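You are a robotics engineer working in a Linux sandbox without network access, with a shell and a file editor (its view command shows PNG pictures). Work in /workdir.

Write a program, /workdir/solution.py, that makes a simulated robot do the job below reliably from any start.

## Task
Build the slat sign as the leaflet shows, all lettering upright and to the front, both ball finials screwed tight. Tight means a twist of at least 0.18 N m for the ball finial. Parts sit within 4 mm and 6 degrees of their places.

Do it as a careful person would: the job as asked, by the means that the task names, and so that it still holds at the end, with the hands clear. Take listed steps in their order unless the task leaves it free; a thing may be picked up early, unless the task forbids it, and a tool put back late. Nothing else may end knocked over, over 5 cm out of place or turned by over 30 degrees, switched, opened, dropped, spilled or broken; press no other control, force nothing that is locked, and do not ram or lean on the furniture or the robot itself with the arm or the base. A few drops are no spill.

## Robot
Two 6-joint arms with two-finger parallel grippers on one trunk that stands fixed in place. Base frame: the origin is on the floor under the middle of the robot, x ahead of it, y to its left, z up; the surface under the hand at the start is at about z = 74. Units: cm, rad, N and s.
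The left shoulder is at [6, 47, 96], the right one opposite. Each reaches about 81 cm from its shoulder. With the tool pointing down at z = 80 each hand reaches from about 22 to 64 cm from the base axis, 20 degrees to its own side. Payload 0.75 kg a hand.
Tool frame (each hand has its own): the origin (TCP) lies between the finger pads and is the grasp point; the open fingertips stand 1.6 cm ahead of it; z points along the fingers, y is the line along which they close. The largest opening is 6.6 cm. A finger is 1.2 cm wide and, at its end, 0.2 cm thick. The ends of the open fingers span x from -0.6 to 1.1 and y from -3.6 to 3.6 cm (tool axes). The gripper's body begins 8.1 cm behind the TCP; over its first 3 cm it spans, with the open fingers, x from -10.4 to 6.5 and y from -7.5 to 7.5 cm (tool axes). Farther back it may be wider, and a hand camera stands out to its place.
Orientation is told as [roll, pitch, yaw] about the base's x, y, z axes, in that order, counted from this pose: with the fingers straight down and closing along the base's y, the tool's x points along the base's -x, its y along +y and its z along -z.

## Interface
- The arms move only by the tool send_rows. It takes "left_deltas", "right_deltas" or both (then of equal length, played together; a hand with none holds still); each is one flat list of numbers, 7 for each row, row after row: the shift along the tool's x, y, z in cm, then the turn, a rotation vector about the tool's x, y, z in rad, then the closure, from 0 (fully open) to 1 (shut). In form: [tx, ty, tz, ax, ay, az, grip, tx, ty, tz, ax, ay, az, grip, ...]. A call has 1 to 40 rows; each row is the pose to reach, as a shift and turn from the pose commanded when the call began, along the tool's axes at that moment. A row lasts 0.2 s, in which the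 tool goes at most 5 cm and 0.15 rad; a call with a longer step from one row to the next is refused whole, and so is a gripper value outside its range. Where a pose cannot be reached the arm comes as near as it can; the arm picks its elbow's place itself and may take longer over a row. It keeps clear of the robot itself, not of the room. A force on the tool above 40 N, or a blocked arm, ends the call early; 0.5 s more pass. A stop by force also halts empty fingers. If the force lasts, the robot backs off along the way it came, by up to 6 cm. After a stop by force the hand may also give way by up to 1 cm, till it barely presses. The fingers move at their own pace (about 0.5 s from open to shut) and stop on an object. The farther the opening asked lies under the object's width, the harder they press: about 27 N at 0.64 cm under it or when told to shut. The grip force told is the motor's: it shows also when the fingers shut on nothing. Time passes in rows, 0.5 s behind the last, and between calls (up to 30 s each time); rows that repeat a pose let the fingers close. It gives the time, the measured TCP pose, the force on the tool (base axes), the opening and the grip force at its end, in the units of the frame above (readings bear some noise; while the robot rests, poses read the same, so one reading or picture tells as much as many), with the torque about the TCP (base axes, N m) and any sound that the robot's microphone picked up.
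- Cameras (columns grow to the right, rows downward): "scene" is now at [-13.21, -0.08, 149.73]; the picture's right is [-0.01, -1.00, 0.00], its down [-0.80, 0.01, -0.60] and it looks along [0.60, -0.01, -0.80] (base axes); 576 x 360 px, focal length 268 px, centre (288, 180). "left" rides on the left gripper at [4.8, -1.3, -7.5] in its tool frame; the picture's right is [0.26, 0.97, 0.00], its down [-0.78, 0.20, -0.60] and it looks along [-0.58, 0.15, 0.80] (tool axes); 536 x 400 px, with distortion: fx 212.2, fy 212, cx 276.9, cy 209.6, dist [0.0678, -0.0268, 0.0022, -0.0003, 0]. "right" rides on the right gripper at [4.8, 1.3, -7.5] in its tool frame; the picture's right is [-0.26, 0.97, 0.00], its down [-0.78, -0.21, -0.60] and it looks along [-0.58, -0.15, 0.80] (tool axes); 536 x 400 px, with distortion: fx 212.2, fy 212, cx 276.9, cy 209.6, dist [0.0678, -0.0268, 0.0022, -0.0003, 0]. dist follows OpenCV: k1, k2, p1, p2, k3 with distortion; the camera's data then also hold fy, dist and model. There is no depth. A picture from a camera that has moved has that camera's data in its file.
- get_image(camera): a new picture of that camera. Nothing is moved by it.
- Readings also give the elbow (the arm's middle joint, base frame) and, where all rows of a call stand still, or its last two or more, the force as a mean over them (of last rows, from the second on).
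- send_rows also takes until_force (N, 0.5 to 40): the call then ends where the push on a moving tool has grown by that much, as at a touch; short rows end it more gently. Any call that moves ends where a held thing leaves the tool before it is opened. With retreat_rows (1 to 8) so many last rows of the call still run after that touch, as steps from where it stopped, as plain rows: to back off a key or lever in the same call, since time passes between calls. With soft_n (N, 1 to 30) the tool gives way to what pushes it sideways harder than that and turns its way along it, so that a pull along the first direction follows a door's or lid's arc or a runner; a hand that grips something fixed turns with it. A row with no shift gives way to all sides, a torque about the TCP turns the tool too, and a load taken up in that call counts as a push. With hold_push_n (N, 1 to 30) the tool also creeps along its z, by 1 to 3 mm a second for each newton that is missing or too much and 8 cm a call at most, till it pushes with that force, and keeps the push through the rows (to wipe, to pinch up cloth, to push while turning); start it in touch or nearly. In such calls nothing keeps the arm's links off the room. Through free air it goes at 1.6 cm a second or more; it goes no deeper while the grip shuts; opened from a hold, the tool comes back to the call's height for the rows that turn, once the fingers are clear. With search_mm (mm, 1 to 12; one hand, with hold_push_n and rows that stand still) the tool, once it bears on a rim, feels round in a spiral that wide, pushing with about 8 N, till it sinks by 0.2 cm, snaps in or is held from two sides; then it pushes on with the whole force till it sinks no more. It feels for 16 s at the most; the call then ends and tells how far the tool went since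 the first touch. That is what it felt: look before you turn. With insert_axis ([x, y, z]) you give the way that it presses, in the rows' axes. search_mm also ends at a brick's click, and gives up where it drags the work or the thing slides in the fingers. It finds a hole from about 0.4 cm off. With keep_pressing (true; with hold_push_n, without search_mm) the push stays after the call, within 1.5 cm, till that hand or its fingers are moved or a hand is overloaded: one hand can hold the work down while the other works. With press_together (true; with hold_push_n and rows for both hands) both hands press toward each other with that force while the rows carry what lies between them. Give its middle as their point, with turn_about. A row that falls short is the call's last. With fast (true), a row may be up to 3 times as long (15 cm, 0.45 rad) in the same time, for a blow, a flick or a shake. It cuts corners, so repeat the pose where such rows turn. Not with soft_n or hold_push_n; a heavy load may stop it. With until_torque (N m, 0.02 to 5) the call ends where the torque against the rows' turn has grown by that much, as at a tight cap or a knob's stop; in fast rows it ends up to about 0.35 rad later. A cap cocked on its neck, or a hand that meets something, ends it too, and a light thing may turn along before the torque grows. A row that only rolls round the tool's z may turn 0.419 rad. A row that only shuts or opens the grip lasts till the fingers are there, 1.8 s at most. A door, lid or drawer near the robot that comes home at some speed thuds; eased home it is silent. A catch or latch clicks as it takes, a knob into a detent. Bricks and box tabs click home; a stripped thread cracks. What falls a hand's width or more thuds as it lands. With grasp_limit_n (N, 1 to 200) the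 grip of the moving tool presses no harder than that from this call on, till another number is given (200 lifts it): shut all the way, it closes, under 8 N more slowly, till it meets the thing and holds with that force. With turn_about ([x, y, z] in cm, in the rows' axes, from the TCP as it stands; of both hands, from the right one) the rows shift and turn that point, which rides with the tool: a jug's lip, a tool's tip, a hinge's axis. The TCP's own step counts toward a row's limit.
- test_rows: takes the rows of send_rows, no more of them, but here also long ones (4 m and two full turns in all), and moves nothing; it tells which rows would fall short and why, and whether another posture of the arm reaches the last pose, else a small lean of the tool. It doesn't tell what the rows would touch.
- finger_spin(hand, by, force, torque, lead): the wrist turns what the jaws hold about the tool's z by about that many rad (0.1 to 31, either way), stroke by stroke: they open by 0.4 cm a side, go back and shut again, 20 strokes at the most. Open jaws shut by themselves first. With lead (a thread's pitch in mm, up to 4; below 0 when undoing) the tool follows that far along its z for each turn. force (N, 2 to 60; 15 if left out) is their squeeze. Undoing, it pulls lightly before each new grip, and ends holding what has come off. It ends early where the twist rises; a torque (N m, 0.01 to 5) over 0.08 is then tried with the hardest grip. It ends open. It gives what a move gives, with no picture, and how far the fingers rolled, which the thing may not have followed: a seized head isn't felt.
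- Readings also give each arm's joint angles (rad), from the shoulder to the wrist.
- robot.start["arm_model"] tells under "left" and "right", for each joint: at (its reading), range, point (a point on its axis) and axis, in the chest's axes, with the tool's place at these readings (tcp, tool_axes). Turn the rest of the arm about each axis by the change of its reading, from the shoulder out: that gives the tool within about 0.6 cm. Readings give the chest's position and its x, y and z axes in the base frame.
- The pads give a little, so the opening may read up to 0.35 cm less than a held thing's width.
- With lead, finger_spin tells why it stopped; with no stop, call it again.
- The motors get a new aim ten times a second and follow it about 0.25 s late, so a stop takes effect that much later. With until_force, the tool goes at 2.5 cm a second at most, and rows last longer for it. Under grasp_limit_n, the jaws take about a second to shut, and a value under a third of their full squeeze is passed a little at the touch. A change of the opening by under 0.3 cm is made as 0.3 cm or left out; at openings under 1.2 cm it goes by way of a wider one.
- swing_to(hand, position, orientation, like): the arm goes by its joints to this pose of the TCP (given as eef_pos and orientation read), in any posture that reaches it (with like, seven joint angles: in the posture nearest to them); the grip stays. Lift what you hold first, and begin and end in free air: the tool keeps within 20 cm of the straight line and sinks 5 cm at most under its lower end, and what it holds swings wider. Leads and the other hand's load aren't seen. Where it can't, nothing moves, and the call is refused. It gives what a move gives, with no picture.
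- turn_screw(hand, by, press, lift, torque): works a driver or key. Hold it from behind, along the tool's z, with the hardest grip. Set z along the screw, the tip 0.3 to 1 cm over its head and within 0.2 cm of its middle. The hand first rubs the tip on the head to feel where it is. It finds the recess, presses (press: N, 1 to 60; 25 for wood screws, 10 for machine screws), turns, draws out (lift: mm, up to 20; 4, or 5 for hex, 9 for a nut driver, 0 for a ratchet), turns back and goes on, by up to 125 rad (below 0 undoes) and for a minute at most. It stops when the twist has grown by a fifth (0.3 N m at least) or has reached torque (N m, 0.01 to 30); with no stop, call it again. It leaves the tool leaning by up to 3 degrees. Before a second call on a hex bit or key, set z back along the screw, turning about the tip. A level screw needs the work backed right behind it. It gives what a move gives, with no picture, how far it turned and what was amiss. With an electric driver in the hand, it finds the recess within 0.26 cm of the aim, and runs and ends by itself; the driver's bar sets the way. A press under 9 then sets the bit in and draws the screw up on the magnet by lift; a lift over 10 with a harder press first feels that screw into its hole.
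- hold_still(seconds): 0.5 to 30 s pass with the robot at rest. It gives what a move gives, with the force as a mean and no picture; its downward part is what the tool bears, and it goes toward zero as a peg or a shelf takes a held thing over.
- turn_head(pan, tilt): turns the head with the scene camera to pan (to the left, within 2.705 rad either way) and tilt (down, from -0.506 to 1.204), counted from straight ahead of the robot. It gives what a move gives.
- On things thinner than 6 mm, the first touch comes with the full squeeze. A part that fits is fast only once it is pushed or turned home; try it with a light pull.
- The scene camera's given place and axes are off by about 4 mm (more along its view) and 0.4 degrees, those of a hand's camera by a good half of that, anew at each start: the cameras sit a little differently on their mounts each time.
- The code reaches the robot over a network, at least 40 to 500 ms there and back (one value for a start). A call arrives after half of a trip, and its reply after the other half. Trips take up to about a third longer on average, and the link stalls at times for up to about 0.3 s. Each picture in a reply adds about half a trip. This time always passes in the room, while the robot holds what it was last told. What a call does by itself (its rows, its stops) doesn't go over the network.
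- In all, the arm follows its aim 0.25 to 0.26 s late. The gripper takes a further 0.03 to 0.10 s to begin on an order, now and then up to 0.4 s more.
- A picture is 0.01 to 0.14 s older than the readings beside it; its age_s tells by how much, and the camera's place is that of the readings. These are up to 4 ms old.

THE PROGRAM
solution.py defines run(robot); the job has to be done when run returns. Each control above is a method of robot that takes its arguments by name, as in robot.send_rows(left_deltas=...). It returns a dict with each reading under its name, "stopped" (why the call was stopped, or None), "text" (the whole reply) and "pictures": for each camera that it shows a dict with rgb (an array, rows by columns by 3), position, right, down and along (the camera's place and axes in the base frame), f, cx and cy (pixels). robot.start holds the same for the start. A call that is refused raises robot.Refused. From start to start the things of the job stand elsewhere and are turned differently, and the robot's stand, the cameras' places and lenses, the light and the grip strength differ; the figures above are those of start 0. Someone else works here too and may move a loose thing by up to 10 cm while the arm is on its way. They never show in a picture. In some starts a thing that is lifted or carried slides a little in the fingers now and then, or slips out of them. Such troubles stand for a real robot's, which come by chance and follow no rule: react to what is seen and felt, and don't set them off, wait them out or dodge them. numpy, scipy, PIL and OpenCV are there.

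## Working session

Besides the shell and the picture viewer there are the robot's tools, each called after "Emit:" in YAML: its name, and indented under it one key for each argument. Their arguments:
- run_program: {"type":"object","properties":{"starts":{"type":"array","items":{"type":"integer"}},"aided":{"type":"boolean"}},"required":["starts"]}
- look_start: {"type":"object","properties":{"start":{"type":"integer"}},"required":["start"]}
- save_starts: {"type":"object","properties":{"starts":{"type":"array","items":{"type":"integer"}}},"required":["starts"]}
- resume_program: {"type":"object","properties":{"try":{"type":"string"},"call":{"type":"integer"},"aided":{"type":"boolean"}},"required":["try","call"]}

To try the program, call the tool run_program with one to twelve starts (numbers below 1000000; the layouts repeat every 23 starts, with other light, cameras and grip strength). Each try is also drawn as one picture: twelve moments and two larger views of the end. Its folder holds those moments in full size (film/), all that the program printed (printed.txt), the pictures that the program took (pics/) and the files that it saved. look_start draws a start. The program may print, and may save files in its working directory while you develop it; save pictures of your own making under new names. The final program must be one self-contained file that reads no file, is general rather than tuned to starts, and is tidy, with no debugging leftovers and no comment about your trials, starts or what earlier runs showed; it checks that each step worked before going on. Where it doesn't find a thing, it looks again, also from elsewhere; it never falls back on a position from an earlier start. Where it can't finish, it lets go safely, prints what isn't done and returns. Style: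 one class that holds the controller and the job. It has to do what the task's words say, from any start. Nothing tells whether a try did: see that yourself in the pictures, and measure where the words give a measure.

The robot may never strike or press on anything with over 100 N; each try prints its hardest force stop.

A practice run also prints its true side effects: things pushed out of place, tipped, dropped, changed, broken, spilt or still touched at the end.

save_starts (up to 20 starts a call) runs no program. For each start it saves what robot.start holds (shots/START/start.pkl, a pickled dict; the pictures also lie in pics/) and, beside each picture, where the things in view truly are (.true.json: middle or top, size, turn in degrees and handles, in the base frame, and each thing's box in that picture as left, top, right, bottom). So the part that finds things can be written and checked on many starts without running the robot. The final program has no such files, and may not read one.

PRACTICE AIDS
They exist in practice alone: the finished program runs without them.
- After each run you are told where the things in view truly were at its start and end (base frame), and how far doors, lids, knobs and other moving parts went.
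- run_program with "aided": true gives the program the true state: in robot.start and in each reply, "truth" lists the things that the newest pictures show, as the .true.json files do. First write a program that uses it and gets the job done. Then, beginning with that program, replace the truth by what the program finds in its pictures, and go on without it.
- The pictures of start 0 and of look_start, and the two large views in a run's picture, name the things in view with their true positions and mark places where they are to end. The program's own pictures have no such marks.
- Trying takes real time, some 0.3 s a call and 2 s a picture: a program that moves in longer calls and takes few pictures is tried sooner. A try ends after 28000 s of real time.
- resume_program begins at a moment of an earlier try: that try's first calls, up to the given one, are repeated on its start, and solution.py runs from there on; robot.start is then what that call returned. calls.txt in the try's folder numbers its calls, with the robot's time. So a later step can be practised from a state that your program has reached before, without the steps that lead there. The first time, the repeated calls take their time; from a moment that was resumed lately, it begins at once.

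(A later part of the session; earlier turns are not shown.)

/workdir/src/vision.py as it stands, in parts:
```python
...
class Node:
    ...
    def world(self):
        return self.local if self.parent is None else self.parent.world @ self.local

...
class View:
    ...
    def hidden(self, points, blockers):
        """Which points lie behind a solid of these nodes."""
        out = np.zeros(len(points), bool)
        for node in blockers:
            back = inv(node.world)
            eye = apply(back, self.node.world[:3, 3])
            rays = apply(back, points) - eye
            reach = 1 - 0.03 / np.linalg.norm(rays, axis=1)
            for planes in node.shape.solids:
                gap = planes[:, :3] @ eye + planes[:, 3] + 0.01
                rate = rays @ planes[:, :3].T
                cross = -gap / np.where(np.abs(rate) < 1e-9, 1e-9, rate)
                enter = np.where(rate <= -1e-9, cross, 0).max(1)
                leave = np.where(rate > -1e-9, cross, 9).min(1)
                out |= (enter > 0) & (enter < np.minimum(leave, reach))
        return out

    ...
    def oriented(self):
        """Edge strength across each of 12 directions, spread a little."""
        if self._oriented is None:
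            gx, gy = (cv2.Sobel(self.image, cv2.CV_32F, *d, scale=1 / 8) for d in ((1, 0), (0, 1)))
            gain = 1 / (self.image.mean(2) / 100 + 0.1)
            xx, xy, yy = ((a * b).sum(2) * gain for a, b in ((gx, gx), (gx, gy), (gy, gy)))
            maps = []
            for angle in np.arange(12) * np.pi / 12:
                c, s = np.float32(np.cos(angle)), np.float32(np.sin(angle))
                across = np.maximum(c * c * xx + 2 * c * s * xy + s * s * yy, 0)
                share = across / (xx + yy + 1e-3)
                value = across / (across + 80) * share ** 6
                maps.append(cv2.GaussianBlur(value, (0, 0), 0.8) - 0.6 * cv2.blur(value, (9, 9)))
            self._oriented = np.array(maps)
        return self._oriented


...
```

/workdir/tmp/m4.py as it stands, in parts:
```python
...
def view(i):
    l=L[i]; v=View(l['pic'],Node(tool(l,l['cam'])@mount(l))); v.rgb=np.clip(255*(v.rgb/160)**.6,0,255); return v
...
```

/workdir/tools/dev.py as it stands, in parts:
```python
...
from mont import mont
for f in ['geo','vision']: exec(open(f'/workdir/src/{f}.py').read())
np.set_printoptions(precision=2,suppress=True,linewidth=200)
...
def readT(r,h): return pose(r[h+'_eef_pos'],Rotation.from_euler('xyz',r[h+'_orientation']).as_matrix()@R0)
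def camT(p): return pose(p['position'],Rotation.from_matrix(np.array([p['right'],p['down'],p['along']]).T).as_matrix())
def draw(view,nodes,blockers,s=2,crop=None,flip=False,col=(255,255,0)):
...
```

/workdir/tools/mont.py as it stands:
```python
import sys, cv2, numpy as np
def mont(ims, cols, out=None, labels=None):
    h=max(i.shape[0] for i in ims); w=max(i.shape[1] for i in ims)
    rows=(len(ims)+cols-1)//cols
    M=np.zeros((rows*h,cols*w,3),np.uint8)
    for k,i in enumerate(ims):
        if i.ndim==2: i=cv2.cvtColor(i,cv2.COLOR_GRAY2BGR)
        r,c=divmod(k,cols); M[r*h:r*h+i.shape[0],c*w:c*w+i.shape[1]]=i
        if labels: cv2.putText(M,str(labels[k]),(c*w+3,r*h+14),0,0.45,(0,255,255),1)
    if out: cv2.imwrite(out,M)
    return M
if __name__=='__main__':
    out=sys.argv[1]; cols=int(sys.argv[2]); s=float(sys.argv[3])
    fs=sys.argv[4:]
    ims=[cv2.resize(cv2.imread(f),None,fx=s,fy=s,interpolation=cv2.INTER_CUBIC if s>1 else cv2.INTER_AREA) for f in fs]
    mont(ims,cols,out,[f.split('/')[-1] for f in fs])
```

View /workdir/tmp/a.png

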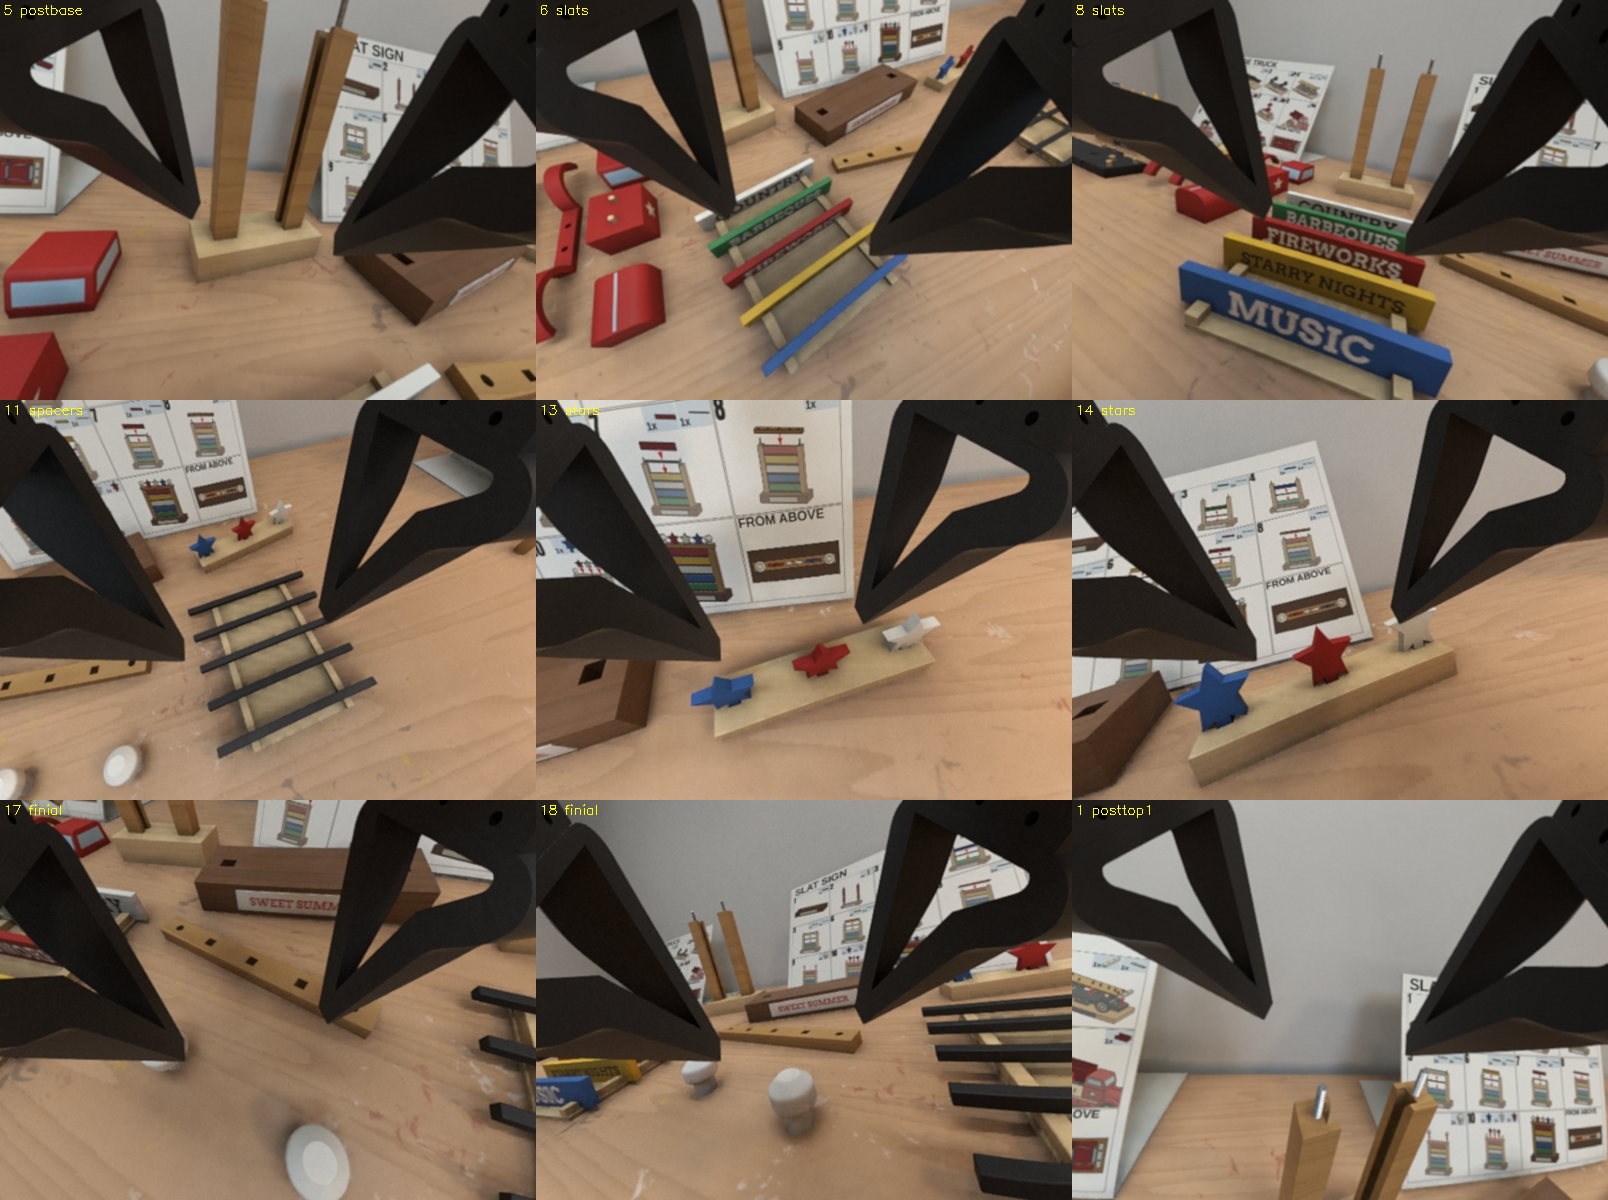

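View /workdir/tmp/b.png

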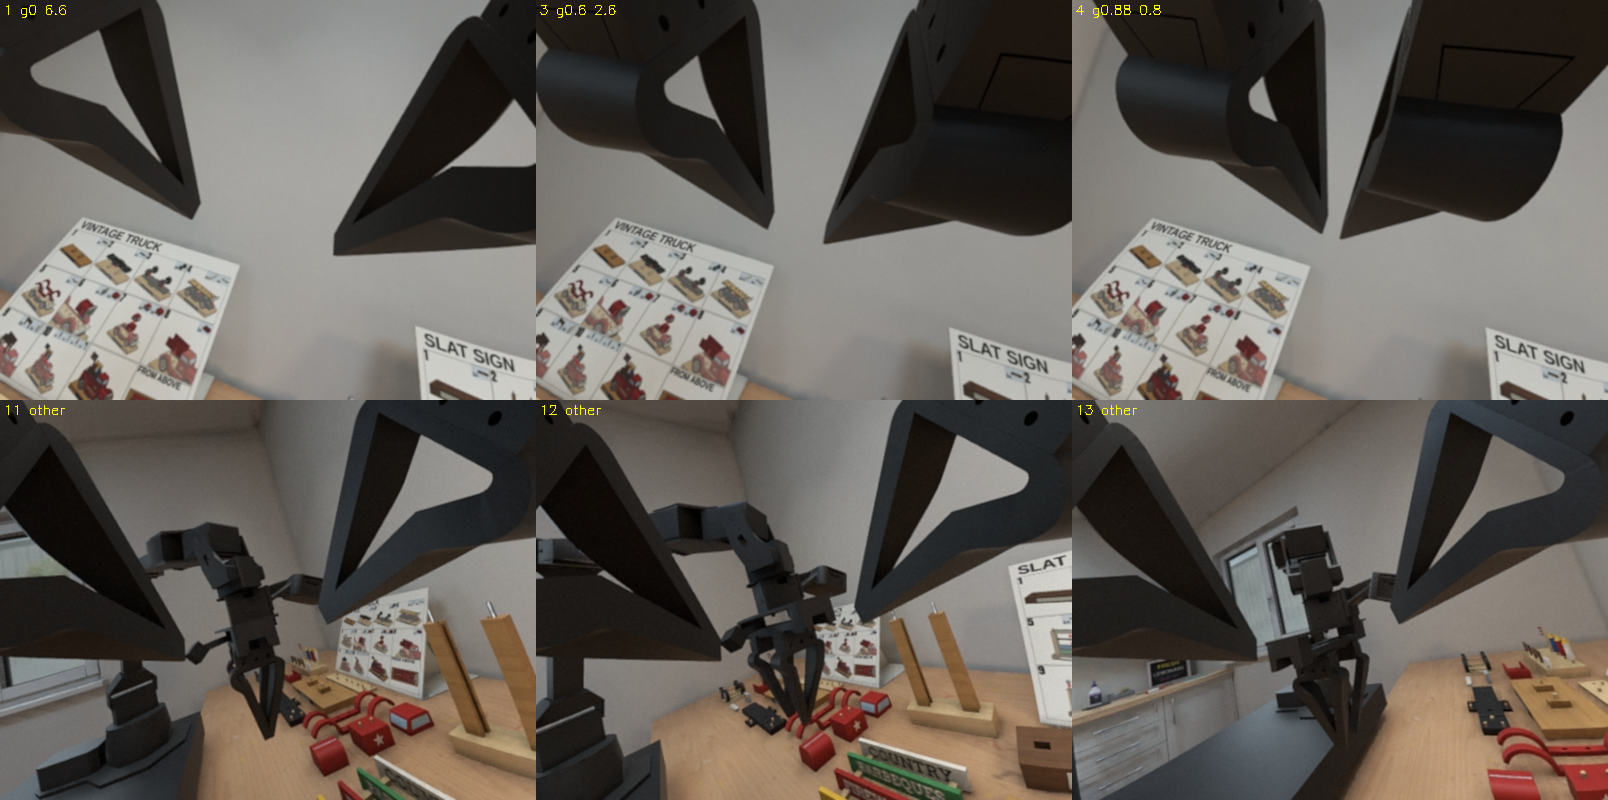

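```bash
cd /workdir && mkdir -p old && mv src/geo.py src/vision.py old/ && sed -i "s#/workdir/src/#/workdir/old/#" tools/dev.py && cat > src/00_head.py <<'E'
"""Builds the slat sign with two arms.

Parts, arms and cameras are frames in one tree, with one joint Gaussian over their errors. Each
picture corrects it by laying the edges of the parts' known shapes on the edges that show. Moves
are planned in joint space against the same shapes. Units are cm, rad, N and s.
"""
import heapq
import itertools
from types import SimpleNamespace

import cv2
import numpy as np
from scipy.optimize import linear_sum_assignment
from scipy.spatial import ConvexHull
from scipy.spatial.transform import Rotation

X, Y, Z = np.eye(3)
DEG = np.pi / 180
TABLE = 74.0

# The arms.
JOINTS = [0, 1, 3, 4, 5, 6]
UPPER_ARM, FOREARM, HAND = np.array([5.95, 0, 30.0]), 30.0, 19.97
LOWEST = np.array([-2.0, -1.7, 0.36, -2.4, 0.22, -2.9])
HIGHEST = np.array([2.0, 1.15, 2.95, 2.4, 2.1, 2.9])
MASSES = np.array([0.79, 0.32, 0.41, 0.115, 0.6])
GIVE = np.array([3, 3, 3, 12, 15, 30]) * 1e-3
STICKING = np.array([5, 10, 8, 2, 2, 5]) * 1e-3
OPEN = 6.6
DOWN = np.diag([-1.0, 1.0, -1.0])

# The kit, and its order in the leaflet: slats from the bottom up, stars from left to right.
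SLATS = ("green", "blue", "white", "yellow", "red")
STARS = ("red", "white", "blue")
FOOT_HEIGHT, POST_X, POST_HEIGHT, TENON, STUD = 3.6, 8.9, 18.6, 2.6, 2.4
SLAT_HEIGHT, SPACER_HEIGHT, RAIL_HEIGHT, STAR_PITCH = 2.9, 0.8, 1.4, 4.8


E
cat > src/10_geo.py <<'E'
# ---------------------------------------------------------------------------------------------
# Poses and kinematics. Most of these functions take stacks of their arguments, too.

def unit(v):
    v = np.asarray(v, float)
    return v / np.maximum(np.linalg.norm(v, axis=-1, keepdims=True), 1e-12)


def length(v):
    return np.linalg.norm(v, axis=-1)


def wrap(angle, period=2 * np.pi):
    return (angle + period / 2) % period - period / 2


def rot(vector):
    """The matrix of a rotation vector."""
    vector = np.asarray(vector, float)
    matrices = Rotation.from_rotvec(vector.reshape(-1, 3)).as_matrix()
    return matrices.reshape(vector.shape + (3,))


def pose(place=(0, 0, 0), axes=np.eye(3)):
    out = np.zeros(np.broadcast_shapes(np.shape(place)[:-1], np.shape(axes)[:-2]) + (4, 4))
    out[..., :3, :3], out[..., :3, 3], out[..., 3, 3] = axes, place, 1
    return out


def shift(x=0.0, y=0.0, z=0.0):
    return pose(np.stack(np.broadcast_arrays(x, y, z), -1))


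def turn(axis, angle):
    return pose(axes=rot(np.multiply.outer(angle, axis)))


def upright(x, y, z, yaw):
    return shift(x, y, z) @ turn(Z, yaw)


def inv(t):
    back = np.swapaxes(t[..., :3, :3], -1, -2)
    return pose(-(back @ t[..., :3, 3:])[..., 0], back)


def apply(t, points):
    return np.asarray(points, float) @ np.swapaxes(t[..., :3, :3], -1, -2) + (
        t[..., None, :3, 3] if t.ndim > 2 else t[:3, 3])


def twist(t):
    """The shift and the rotation vector of a pose."""
    vectors = Rotation.from_matrix(t[..., :3, :3].reshape(-1, 3, 3)).as_rotvec()
    return np.concatenate([t[..., :3, 3], vectors.reshape(t.shape[:-2] + (3,))], -1)


def untwist(v):
    v = np.asarray(v, float)
    return pose(v[..., :3], rot(v[..., 3:]))


def between(a, b, shares):
    """Poses on the straight way from one pose to another."""
    return a @ untwist(np.multiply.outer(shares, twist(inv(a) @ b)))


def screws(t):
    """How the six small motions of a frame look in the base frame."""
    axes = t[:3, :3]
    return np.block([[axes, np.cross(t[:3, 3], axes.T).T], [0 * axes, axes]])


def yaw_of(t):
    return np.arctan2(t[..., 1, 0], t[..., 0, 0])


def grid(*ranges):
    """All combinations of these values, as one flat array for each range."""
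    return [g.ravel() for g in np.meshgrid(*ranges, indexing="ij")]


def joint_axes(side):
    return np.array([-side * Z, Y, Y, -side * Z, Y, -side * Z])


def chain(side, q):
    """The frames of the six joints and of the tool, seen from the shoulder (left: side = 1)."""
    steps = 0 * Z, 0 * Z, UPPER_ARM, FOREARM * Z, 0 * Z, 0 * Z
    frames = [np.eye(4)]
    for step, axis, angle in zip(steps, joint_axes(side), np.moveaxis(q, -1, 0)):
        frames.append(frames[-1] @ pose(step, rot(np.multiply.outer(angle, axis))))
    return np.stack(frames[1:] + [frames[-1] @ shift(z=HAND)], -3)


def joints_for(side, tool):
    """The joint angles, elbow up, for a tool pose seen from the shoulder."""
    x, y, z = np.moveaxis(tool[..., :3, 3] - HAND * tool[..., :3, 2], -1, 0)
    upper, crank = length(UPPER_ARM), np.arctan2(UPPER_ARM[0], UPPER_ARM[2])
    cosine = (x * x + y * y + z * z - upper ** 2 - FOREARM ** 2) / (2 * upper * FOREARM)
    bend, swing = np.arccos(np.clip(cosine, -1, 1)), np.arctan2(y, x)
    lift = np.arctan2(np.hypot(x, y), z) - np.arctan2(np.sin(bend), upper / FOREARM + np.cos(bend))
    m = inv(turn(Z, swing) @ turn(Y, lift + bend)) @ tool
    return np.stack([-side * swing, lift - crank, bend + crank,
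                     -side * np.arctan2(m[..., 1, 2], m[..., 0, 2]),
                     np.arccos(np.clip(m[..., 2, 2], -1, 1)),
                     -side * np.arctan2(m[..., 2, 1], -m[..., 2, 0])], -1)


def leeway(q):
    """How far a posture is from the nearest limit of the range that is used; below 0 beyond it."""
    return np.minimum(q - LOWEST, HIGHEST - q).min(-1)


def joint_screws(side, frames):
    axes = np.einsum("...jab,jb->...ja", frames[..., :6, :3, :3], joint_axes(side))
    return np.concatenate([np.cross(frames[..., :6, :3, 3], axes), axes], -1)


def sag(side, q):
    """How far the arm's own weight turns each of its soft joints."""
    frames = chain(side, q)
    shoulder, elbow, wrist, tool = (frames[..., j, :3, 3] for j in (1, 2, 3, 6))
    middles = np.stack([0.3 * shoulder + 0.7 * elbow, 0.6 * elbow + 0.4 * wrist,
                        0.15 * elbow + 0.85 * wrist, 0.7 * wrist + 0.3 * tool,
                        0.53 * wrist + 0.47 * tool - frames[..., 6, :3, 0]], -2)
    weights = np.outer(MASSES, -9.81 * Z) + 0 * middles
    loads = np.concatenate([weights, np.cross(middles, weights)], -1)
    carried = np.triu(np.ones((6, 6)))[:, 1:] @ loads
    return GIVE * (joint_screws(side, frames) * carried).sum(-1) / 100


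E
cat > src/20_shapes.py <<'E'
# ---------------------------------------------------------------------------------------------
# Shapes: convex solids that hide and block, balls that fill them, and points on their edges.

def box(low, high):
    return np.array(list(itertools.product(*zip(low, high))), float)


def slab(x, y, low, high):
    """The corners of a box with these half widths."""
    return box((-x, -y, low), (x, y, high))


def edge(a, b, face, other=None, dark=(0, 0, 0), smooth=False, margin=0.12):
    """Points on an edge between two faces.

    `dark` points to its darker side, if that is known. A smooth edge shows only as an outline.
    """
    a, b = np.array(a, float), np.array(b, float)
    span = max(length(b - a) - 2 * margin, length(b - a) / 3)
    count = max(1, round(span / 0.25))
    rows = np.zeros((count, 6, 3))
    rows[:, 0] = (a + b) / 2 + np.outer((np.arange(count) + 0.5) / count - 0.5, unit(b - a) * span)
    rows[:, 1:] = (unit(b - a), unit(face), unit(face if other is None else other), dark,
                   (span / count, smooth, 0))
    return rows


def lifted(outline, level, axis=2):
    return np.roll(np.c_[outline, np.full(len(outline), level)], axis + 1, 1)


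def prism_edges(outline, low, high, axis=2, ends=(-1, 1)):
    """The edges of a counter-clockwise outline that is drawn out along an axis."""
    levels = {-1: lifted(outline, low, axis), 1: lifted(outline, high, axis)}
    along = np.eye(3)[axis]
    sides = np.roll(levels[1], -1, 0) - levels[1]
    normals = np.cross(sides, along)
    out = []
    for i, normal in enumerate(normals):
        if np.cross(normals[i - 1], normal)[axis] > 0:
            out.append(edge(levels[-1][i], levels[1][i], normals[i - 1], normal))
        out += [edge(levels[end][i], levels[end][i] + sides[i], normal, end * along) for end in ends]
    return out


def slab_edges(x, y, low, high, ends=(-1, 1)):
    return prism_edges([(-x, -y), (x, -y), (x, y), (-x, y)], low, high, ends=ends)


def ring(radius, sides, start=0.5):
    angles = (np.arange(sides) + start) * 2 * np.pi / sides
    return np.c_[np.cos(angles), np.sin(angles)] * radius


def hole_edges(x, level, width, sides=4):
    rim = lifted(ring(width / 2 / np.cos(np.pi / sides), sides), 0)
    middle = np.array([x, 0, level])
    return [edge(middle + a, middle + b, Z, dark=-unit(a + b), margin=0.12 * (sides == 4))
            for a, b in zip(rim, np.roll(rim, -1, 0))]


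def lathe(profile, sides=8):
    return np.concatenate([lifted(ring(radius, sides), level) for radius, level in profile])


def lathe_edges(profile, sides=24):
    """The outlines of a round thing, given by (radius, height) from the bottom up."""
    rims = lathe(profile, sides).reshape(-1, sides, 3)
    sideways = np.roll(rims, -1, 1) - rims
    faces = [np.tile(-Z, (sides, 1)), *np.cross(sideways[:-1], np.diff(rims, axis=0)),
             np.tile(Z, (sides, 1))]
    out = []
    for k, i in np.ndindex(len(rims), sides):
        point, above = rims[k, i], faces[k + 1]
        out.append(edge(point, point + sideways[k, i], faces[k][i], above[i], smooth=True, margin=0))
        if k + 1 < len(rims):
            out.append(edge(point, rims[k + 1, i], above[i - 1], above[i], smooth=True, margin=0))
    return out


def balls_in(points):
    """Balls (middle and radius) that fill the box round these points."""
    low, size = points.min(0), np.ptp(points, axis=0)
    counts = np.ceil(size / max(size.min(), 0.9) - 0.25).astype(int).clip(1)
    cells = np.array(list(np.ndindex(*counts))) + 0.5
    return np.c_[low + cells * size / counts, np.full(len(cells), 0.58 * (size / counts).max())]


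def planes_of(points):
    planes = ConvexHull(points).equations
    return planes[np.unique(planes.round(4), axis=0, return_index=True)[1]]


def shape(solids, edges=(), balls=None):
    points = np.concatenate(solids)
    middle = (points.min(0) + points.max(0)) / 2
    planes = [planes_of(s) for s in solids]
    return SimpleNamespace(
        planes=np.concatenate(planes), counts=[len(p) for p in planes], points=points,
        middle=middle, radius=length(points - middle).max(),
        edges=np.concatenate([np.zeros((0, 6, 3)), *edges]),
        balls=np.concatenate([balls_in(s) for s in solids]) if balls is None else np.array(balls))


def foot_shape():
    label = lifted([(0.45, -7.1), (3.15, -7.1), (3.15, 7.1), (0.45, 7.1)], -4.3, axis=1)
    rim = [edge(a, b, -Y, dark=unit((a + b) / 2 - label.mean(0)))
           for a, b in zip(label, np.roll(label, -1, 0))]
    holes = [e for x in (-POST_X, POST_X) for e in hole_edges(x, FOOT_HEIGHT, 1.6)]
    size = 11.5, 4.25, 0, FOOT_HEIGHT
    return shape([slab(*size)], slab_edges(*size) + holes + rim)


def post_shape():
    """Its origin lies where the tenon begins; the groove faces along x."""
    outline = [(-1.2, -1.2), (1.2, -1.2), (1.2, -0.45), (0.4, -0.45), (0.4, 0.45), (1.2, 0.45),
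               (1.2, 1.2), (-1.2, 1.2)]
    tenon, stud = (0.77, 0.77, -TENON, 0), [(0.25, POST_HEIGHT), (0.25, POST_HEIGHT + STUD)]
    solids = [slab(1.2, 1.2, 0, POST_HEIGHT), slab(*tenon), lathe(stud, 4)]
    return shape(solids, prism_edges(outline, 0, POST_HEIGHT) + slab_edges(*tenon, ends=(-1,))
                 + lathe_edges(stud, 12))


def bar_shape(height):
    return shape([slab(8.4, 0.4, 0, height)], slab_edges(8.4, 0.4, 0, height))


def rail_shape():
    holes = [e for x in (-STAR_PITCH, 0, STAR_PITCH) for e in hole_edges(x, RAIL_HEIGHT, 0.88)]
    holes += [e for x in (-POST_X, POST_X) for e in hole_edges(x, RAIL_HEIGHT, 0.8, 10)]
    return shape([slab(10.6, 1.2, 0, RAIL_HEIGHT)], slab_edges(10.6, 1.2, 0, RAIL_HEIGHT) + holes)


def finial_shape():
    neck, ball = [(0.85, 0), (0.85, 1.0)], [(0.9, 1.0), (1.4, 1.7), (1.4, 2.5), (0.75, 3.1)]
    return shape([lathe(neck), lathe(ball)], lathe_edges(neck) + lathe_edges(ball),
                 balls=[(0, 0, 0.85, 0.85), (0, 0, 2, 1.4)])


def star_shape():
    """Its origin lies at the top of the hole that its peg stands in."""
    outline = ring(np.tile([[2.2], [1.1]], (5, 1)), 10, start=0) + (1.9, 0)
    rays = [outline[[i - 1, i, i + 1, (i + 5) % 10]] for i in range(0, 10, 2)]
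    peg = 0.4, 0.4, -1.1, 0.9
    solids = [np.r_[lifted(ray, -0.4, 1), lifted(ray, 0.4, 1)] for ray in rays] + [slab(*peg)]
    return shape(solids, prism_edges(outline, -0.4, 0.4, axis=1) + slab_edges(*peg, ends=(-1,)),
                 balls=balls_in(slab(2, 0.4, -1.1, 4.1)))


def rack_shape(rails, height):
    bars = [box((x - 0.45, -9.6, 0), (x + 0.45, 9.6, height)) for x in (-rails, rails)]
    return shape(bars + [slab(rails + 0.45, 9.8, 0, 0.45)])


def finger_shape(side):
    """One finger in the tool's axes, with its pad's tip at y = 0."""
    flip = np.array([1, side, 1])
    tip = np.array([(-0.23, 0.03, 1.6), (0.73, 0.03, 1.6), (0.73, 0.19, 1.6), (-0.23, 0.19, 1.6),
                    (-2.27, 0.58, -4), (1.43, 1.85, -2), (2.0, 0.4, -2), (-1.5, 1.85, -2),
                    (-2.3, 2.3, -4.6)]) * flip
    root = np.array([(x, y, z) for y in (0.3, 2.4) for x, z in
                     [(1.7, -2), (2.9, -3.2), (3, -4.6), (2.3, -7.6), (-2.7, -7.6), (-2.5, -4.6)]])
    pad, outer = flip * (0, -1, -0.1), flip * (0, 1, 0.46)
    edges = [edge(tip[0], tip[4], pad, (-1, 0, 0.36), X, smooth=True),
             edge(tip[2], tip[5], (1, 0, 0.2), outer, side * -Y, smooth=True),
             edge(tip[0], tip[1], pad, Z, -Z, smooth=True)]
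    balls = np.array([(0, 0.15, 1.4, 0.2), (0.55, 0.15, 1.4, 0.2), (-0.15, 0.3, 0.9, 0.33),
                      (0.55, 0.3, 0.9, 0.33), (-0.3, 0.52, 0.2, 0.45), (0.6, 0.52, 0.2, 0.45),
                      (-0.5, 0.8, -0.7, 0.6), (0.65, 0.8, -0.7, 0.6), (-0.8, 1.15, -2, 0.85),
                      (1, 1.15, -2, 0.85), (-1.3, 1.4, -4, 1.15), (1.8, 1.4, -4, 1.2),
                      (-1.4, 1.4, -6.3, 1.3), (1.3, 1.4, -6.3, 1.3)]) * (1, side, 1, 1)
    return shape([tip, root * flip], edges, balls)


def hand_shape(side):
    """The gripper's body with its cameras."""
    return shape([box((-3, -7.5, -10.2), (1.7, 7.5, -7.6)), box((-3.8, -3, -21), (2.2, 3, -10)),
                  box((-10.4, -2.5, -14.2), (-4, 2.5, -9.8)),
                  box((3.6, -1.6 - 1.3 * side, -10), (6.6, 1.6 - 1.3 * side, -7.1))])


E
cat > src/30_vision.py <<'E'
# ---------------------------------------------------------------------------------------------
# Pictures.

def view_of(picture, camera):
    rgb = np.asarray(picture["rgb"], np.float32)
    return SimpleNamespace(
        camera=camera, rgb=rgb, image=cv2.GaussianBlur(rgb, (0, 0), 0.6), oriented=None, tints=None,
        size=np.array(rgb.shape[1::-1]), dist=np.array(picture.get("dist", np.zeros(5)), float),
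        focal=np.array([picture["f"], picture.get("fy", picture["f"])]),
        centre=np.array([picture["cx"], picture["cy"]]) - 0.5)


def camera_pose(picture):
    axes = np.array([picture["right"], picture["down"], picture["along"]]).T
    return pose(picture["position"], Rotation.from_matrix(axes).as_matrix())


def project(view, points, camera=None):
    """The pixels of points in the base frame, and which of them lie in the picture."""
    local = apply(inv(view.camera.world if camera is None else camera), points)
    x, y = np.moveaxis(local[..., :2] / np.maximum(local[..., 2:], 1e-3), -1, 0)
    k1, k2, p1, p2, k3 = view.dist
    ahead = (local[..., 2] > 1) & (x * x + y * y < 2.8)
    r = np.minimum(x * x + y * y, 2.8)
    gain = 1 + r * (k1 + r * (k2 + r * k3))
    bent = np.stack([x * gain + 2 * p1 * x * y + p2 * (r + 2 * x * x),
                     y * gain + 2 * p2 * x * y + p1 * (r + 2 * y * y)], -1)
    pixels = np.clip(bent * view.focal + view.centre, -3000, 3000)
    return pixels, ahead & (pixels > 3).all(-1) & (pixels < view.size - 4).all(-1)


def sample(image, pixels):
    table = np.asarray(pixels, np.float32).reshape(len(pixels), -1, 2)
    values = cv2.remap(image, table, None, cv2.INTER_LINEAR, borderMode=cv2.BORDER_REPLICATE)
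    return values.reshape(pixels.shape[:-1] + image.shape[2:])


def hidden(eye, points, nodes):
    """Which points lie behind a solid of these nodes."""
    out = np.zeros(len(points), bool)
    for node in nodes:
        back = inv(node.world)
        start, form = apply(back, eye), node.shape
        rays = apply(back, points) - start
        share = np.clip(rays @ (form.middle - start) / (rays * rays).sum(1), 0, 1)
        near = ~out & (length(start + share[:, None] * rays - form.middle) < form.radius)
        if near.any():
            rate = rays[near] @ form.planes[:, :3].T
            gap = form.planes[:, :3] @ start + form.planes[:, 3] + 0.01
            cross = -gap / np.where(np.abs(rate) < 1e-9, 1e-9, rate)
            firsts = np.cumsum([0] + form.counts[:-1])
            enter = np.maximum.reduceat(np.where(rate <= -1e-9, cross, 0), firsts, 1)
            leave = np.minimum.reduceat(np.where(rate > -1e-9, cross, 9), firsts, 1)
            reach = 1 - 0.03 / length(rays[near])[:, None]
            out[near] = ((enter > 0) & (enter < np.minimum(leave, reach))).any(1)
    return out


def marks_of(view, nodes, blockers):
    """The edge points of these nodes that should show in a view."""
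    edges = np.concatenate([node.shape.edges for node in nodes])
    owner = np.repeat(np.arange(len(nodes)), [len(node.shape.edges) for node in nodes])
    worlds = np.array([node.world for node in nodes])[owner]
    turned = np.einsum("nab,nkb->nka", worlds[:, :3, :3], edges[:, :5])
    points, eye = turned[:, 0] + worlds[:, :3, 3], view.camera.world[:3, 3]
    facing = np.einsum("na,nfa->nf", unit(eye - points), turned[:, 2:4])
    smooth = edges[:, 5, 1] > 0
    pixels, shown = project(view, points)
    shown &= np.where(smooth, facing.prod(1) < 0, facing.max(1) > 0.03)
    shown[shown] = ~hidden(eye, points[shown], blockers)
    along, darker = (project(view, points + 0.01 * turned[:, k])[0] - pixels for k in (1, 4))
    normals = unit(along) @ np.array([[0.0, 1], [-1, 0]])
    weights = np.minimum(1, length(along) * 100 * edges[:, 5, 0] / 3)
    weights *= np.where(smooth, 1, np.clip(np.abs(facing).min(1) / 0.2, 0.15, 1))
    return SimpleNamespace(
        nodes=nodes, owner=owner[shown], local=edges[shown, 0], normals=normals[shown],
        weights=weights[shown], dark=np.sign((darker * normals).sum(1).round(6))[shown])


def trace(view, marks):
    """The marks' pixels, and how these follow a small motion given in the base frame."""
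    worlds = np.array([node.world for node in marks.nodes])[marks.owner]
    points = np.einsum("nab,nb->na", worlds[:, :3, :3], marks.local) + worlds[:, :3, 3]
    pixels = project(view, points + 0.01 * np.array([0 * X, X, Y, Z])[:, None])[0]
    slope = np.moveaxis(pixels[1:] - pixels[0], 0, -1) * 100
    return pixels[0], np.concatenate([slope, np.cross(points[:, None], slope)], -1)


def edges_near(view, pixels, marks, radius):
    """How far along each mark's normal the likeliest edge lies, and its strength from 0 to 1."""
    steps = np.arange(-radius - 1, radius + 1.01, 0.5)
    line = pixels[:, None] + steps[:, None] * marks.normals[:, None]
    aside = marks.normals[:, None, ::-1] * (1, -1)
    profile = sum(sample(view.image, line + k * aside) for k in (-1, 0, 1)) / 3
    slope = profile[:, 2:] - profile[:, :-2]
    size = length(slope) / np.sqrt(profile[:, 1:-1].mean(2) / 100 + 0.1)
    size[slope.sum(2) * marks.dark[:, None] > 0] = 0
    mid, before, after = size[:, 1:-1], size[:, :-2], size[:, 2:]
    merit = np.where((mid >= before) & (mid > after), mid / (mid + 12), 0)
    best = (merit * np.exp(-0.7 * (steps[2:-2] / radius) ** 2)).argmax(1)
    pick = np.arange(len(best)), best
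    bend = np.minimum(before[pick] + after[pick] - 2 * mid[pick], -1e-6)
    offsets = steps[2:-2][best] + 0.25 * np.clip((before[pick] - after[pick]) / bend, -1, 1)
    return offsets, np.clip((mid[pick] - 2.5) / 8, 0, 1) * (merit[pick] > 0)


def oriented(view):
    """Edge strength across each of 12 directions, spread a little."""
    if view.oriented is None:
        gx, gy = (cv2.Sobel(view.image, cv2.CV_32F, *d, scale=1 / 8) for d in ((1, 0), (0, 1)))
        gain = 1 / (view.image.mean(2) / 100 + 0.1)
        xx, xy, yy = ((a * b).sum(2) * gain for a, b in ((gx, gx), (gx, gy), (gy, gy)))
        maps = []
        for c, s in ring(1, 24, start=0)[:12].astype(np.float32):
            across = np.maximum(c * c * xx + 2 * c * s * xy + s * s * yy, 0)
            value = across / (across + 60) * (across / (xx + yy + 1e-3)) ** 6
            maps.append(cv2.GaussianBlur(value, (0, 0), 0.8) - 0.5 * cv2.blur(value, (9, 9)))
        view.oriented = np.pad(maps, ((0, 0), (1, 1), (1, 1)))
    return view.oriented


def best_shifts(view, pixels, normals, weights, modes, keep):
    """The likeliest mixes of a few ways in which the marks may be displaced (each of variance 1)."""
    sizes = np.sqrt(weights @ (modes ** 2).sum(1) / weights.sum())
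    halves = np.ceil(3.2 * sizes / 1.6 - 0.5).astype(int)
    used = max(1, (np.cumprod(2 * halves + 1) < 60000).sum())
    cells = np.stack(grid(*(np.arange(-h, h + 1) for h in halves[:used])), 1)
    mixes = cells * 1.6 / sizes[:used]
    cells, mixes = cells[length(mixes) < 3.7], mixes[length(mixes) < 3.7].astype(np.float32)
    bins = np.rint(np.arctan2(normals[:, 1], normals[:, 0]) * 12 / np.pi).astype(int) % 12
    maps, scores = oriented(view), np.zeros(len(mixes))
    for pixel, mode, k, weight in zip(pixels, modes[:, :, :used].astype(np.float32), bins, weights):
        u, v = (mode @ mixes.T + pixel[:, None] + 1.5).astype(int)
        scores += weight * maps[k][v.clip(0, view.size[1] + 1), u.clip(0, view.size[0] + 1)]
    scores = scores / weights.sum() - 0.002 * length(mixes) ** 2
    out, top = [], scores.max()
    while len(out) < keep and scores.max() >= top - 0.35 * abs(top):
        best = scores.argmax()
        out.append(np.pad(mixes[best], (0, len(sizes) - used)))
        scores[length(cells - cells[best]) < 2.5] = -np.inf
    return out


E
```

```text
(no output)
```

```bash
cd /workdir && cat > tools/lib.py <<'E'
import sys,pickle,json,glob,time,os; sys.path.insert(0,'/workdir/tools')
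from mont import mont
exec(compile(''.join(open(f).read() for f in sorted(glob.glob('/workdir/src/*.py'))),'solution','exec'))
np.set_printoptions(precision=2,suppress=True,linewidth=200)
def survey(s):
    return pickle.load(open(glob.glob(f'/workdir/runs/00[89]_start{s}')[0]+'/log.pkl','rb'))
def truthpose(t): return upright(t['centre'][0],t['centre'][1],t['foot_top_z'][0],t['yaw']*DEG)
E
cat > tmp/col.py <<'E'
exec(open('/workdir/tools/lib.py').read())
import collections
C=collections.defaultdict(list)
for s in range(24,47):
    L=survey(s); p=L[0]['pic']; v=view_of(p,SimpleNamespace(world=camera_pose(p)))
    x,y=grid(np.arange(25,66,2.),np.arange(-40,26,2.)); px,ok=project(v,np.c_[x,y,0*x+74]); ref=np.median(sample(v.image,px[ok]),0)
    def tint(P):
        l=np.log((sample(v.image,project(v,P)[0])+8)/(ref+8)); return np.c_[l.mean(1),l[:,0]-l[:,1],l[:,2]-l[:,1]]
    C['table']+=list(tint(np.c_[x,y,0*x+74])[::20])
    for t in L[0]['reply']['truth']:
        T=truthpose(t); n=t['name']; k=np.linspace(-1,1,9); best=None
        if 'slat' in n or 'spacer' in n: P=np.c_[7*k,0*k,0*k+t['size'][2]]
        elif 'rail' in n: P=np.c_[[-7,-6.5,-2.5,-2,2,2.5,6.5,7],[0]*8,[1.4]*8]
        elif 'foot' in n: P=np.c_[7*k,0*k,0*k+3.6]
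        elif 'post' in n: P=np.c_[0*k,0*k,12+7*k]
        else: P=np.c_[0*k,0*k,3+.3*k]
        G=np.array([np.median(tint(apply(T,P)+[dx,dy,0]),0) for dx in np.arange(-.8,.9,.2) for dy in ([0] if 'star' not in n else [-.5,0,.5])])
        d=length(G*[1,2,2]); C[n].append(G[d.argmax()] if 'spacer' in n or 'star' in n else G[4])
        if 'foot' in n and abs(wrap(t['yaw']*DEG+np.pi/2))<1: C['label'].append(np.median(tint(apply(T,np.c_[6*k,0*k-4.3,0*k+1.8])),0))
        if 'foot' in n and abs(wrap(t['yaw']*DEG-np.pi/2))<1: C['back'].append(np.median(tint(apply(T,np.c_[6*k,0*k+4.3,0*k+1.8])),0))
        if 'slat' in n: C[n+' face'].append(np.median(tint(apply(T,np.c_[7.8*np.sign(k+.01),0*k-.4,0*k+2])),0))
    print(s,ref,end=' ')
print()
for n,c in C.items(): print(f'{n:20s}',np.median(c,0),'sd',np.std(c,0),np.min(c,0),np.max(c,0))
E
python tmp/col.py
```

```text
24 [155.5  125.61  97.1 ] 25 [147.81 117.65  88.32] 26 [162.18 130.21 101.23] 27 [164.91 136.1  112.28] 28 [222.68 177.54 132.68] 29 [194.9  147.94 107.19] 30 [203.99 154.01 106.06] 31 [166.36 130.26 103.18] 32 [183.33 150.18 117.38] 33 [157.13 129.68  99.33] 34 [159.97 120.59  90.82] 35 [183.79 138.17 103.63] 36 [179.51 138.26 100.67] 37 [214.73 162.65 122.45] 38 [216.48 166.98 125.98] 39 [160.1  116.83  88.76] 40 [159.08 129.16 104.35] 41 [158.48 116.81  85.98] 42 [150.13 121.79  94.81] 43 [159.38 125.45  99.61] 44 [207.77 170.85 136.16] 45 [203.1  157.25 118.17] 46 [196.24 155.94 119.27] 
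table                [-0.01  0.01 -0.  ] sd [0.29 0.11 0.1 ] [-1.48 -0.66 -0.9 ] [0.4  0.87 0.56]
sign foot            [-0.48  0.1  -0.04] sd [0.03 0.02 0.02] [-0.53  0.04 -0.06] [-0.41  0.12  0.04]
back                 [-0.99  0.17 -0.13] sd [0.13 0.05 0.06] [-1.16  0.07 -0.16] [-0.79  0.2  -0.01]
grooved post         [-0.42  0.11 -0.22] sd [0.17 0.02 0.03] [-1.11  0.07 -0.34] [-0.26  0.2  -0.16]
spacer strip         [-0.92 -0.01 -0.05] sd [0.21 0.04 0.05] [-1.19 -0.08 -0.15] [-0.32  0.11  0.06]
green slat           [-0.39 -0.38 -0.07] sd [0.14 0.11 0.05] [-0.77 -0.54 -0.18] [-0.21 -0.11  0.04]
green slat face      [-0.67 -0.27 -0.19] sd [0.34 0.2  0.11] [-1.28 -0.64 -0.4 ] [-0.17 -0.07 -0.  ]
blue slat            [-0.29 -0.28  0.41] sd [0.12 0.11 0.16] [-0.64 -0.45  0.02] [-0.14 -0.06  0.59]
blue slat face       [-0.6  -0.21  0.4 ] sd [0.29 0.17 0.16] [-1.24 -0.51  0.17] [-0.19 -0.03  0.67]
white slat           [ 0.21 -0.14  0.15] sd [0.19 0.07 0.06] [-0.31 -0.21 -0.01] [0.42 0.02 0.2 ]
white slat face      [-0.09 -0.11  0.1 ] sd [0.2  0.05 0.04] [-0.53 -0.2   0.03] [ 0.24 -0.    0.18]
yellow slat          [-0.15 -0.02 -0.31] sd [0.22 0.03 0.16] [-0.87 -0.06 -0.83] [ 0.07  0.05 -0.04]
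yellow slat face     [-0.41  0.06 -0.39] sd [0.32 0.05 0.3 ] [-1.23 -0.04 -1.2 ] [ 0.03  0.13 -0.07]
red slat             [-0.55  0.41  0.03] sd [0.2  0.2  0.03] [-0.87 -0.07 -0.02] [-0.1   0.64  0.1 ]
red slat face        [-0.84  0.47 -0.01] sd [0.37 0.25 0.09] [-1.44  0.07 -0.26] [-0.14  0.9   0.09]
cross rail           [-0.07  0.03 -0.13] sd [0.03 0.01 0.03] [-0.13  0.01 -0.17] [-0.01  0.06 -0.07]
red star             [-1.06  0.91 -0.03] sd [0.13 0.07 0.08] [-1.41  0.65 -0.21] [-0.88  1.05  0.1 ]
white star           [ 0.25 -0.15  0.16] sd [0.12 0.02 0.03] [-0.02 -0.19  0.11] [ 0.43 -0.1   0.21]
label                [-0.2  -0.06  0.14] sd [0.17 0.04 0.05] [-0.69 -0.1  -0.01] [-0.04  0.03  0.19]
```

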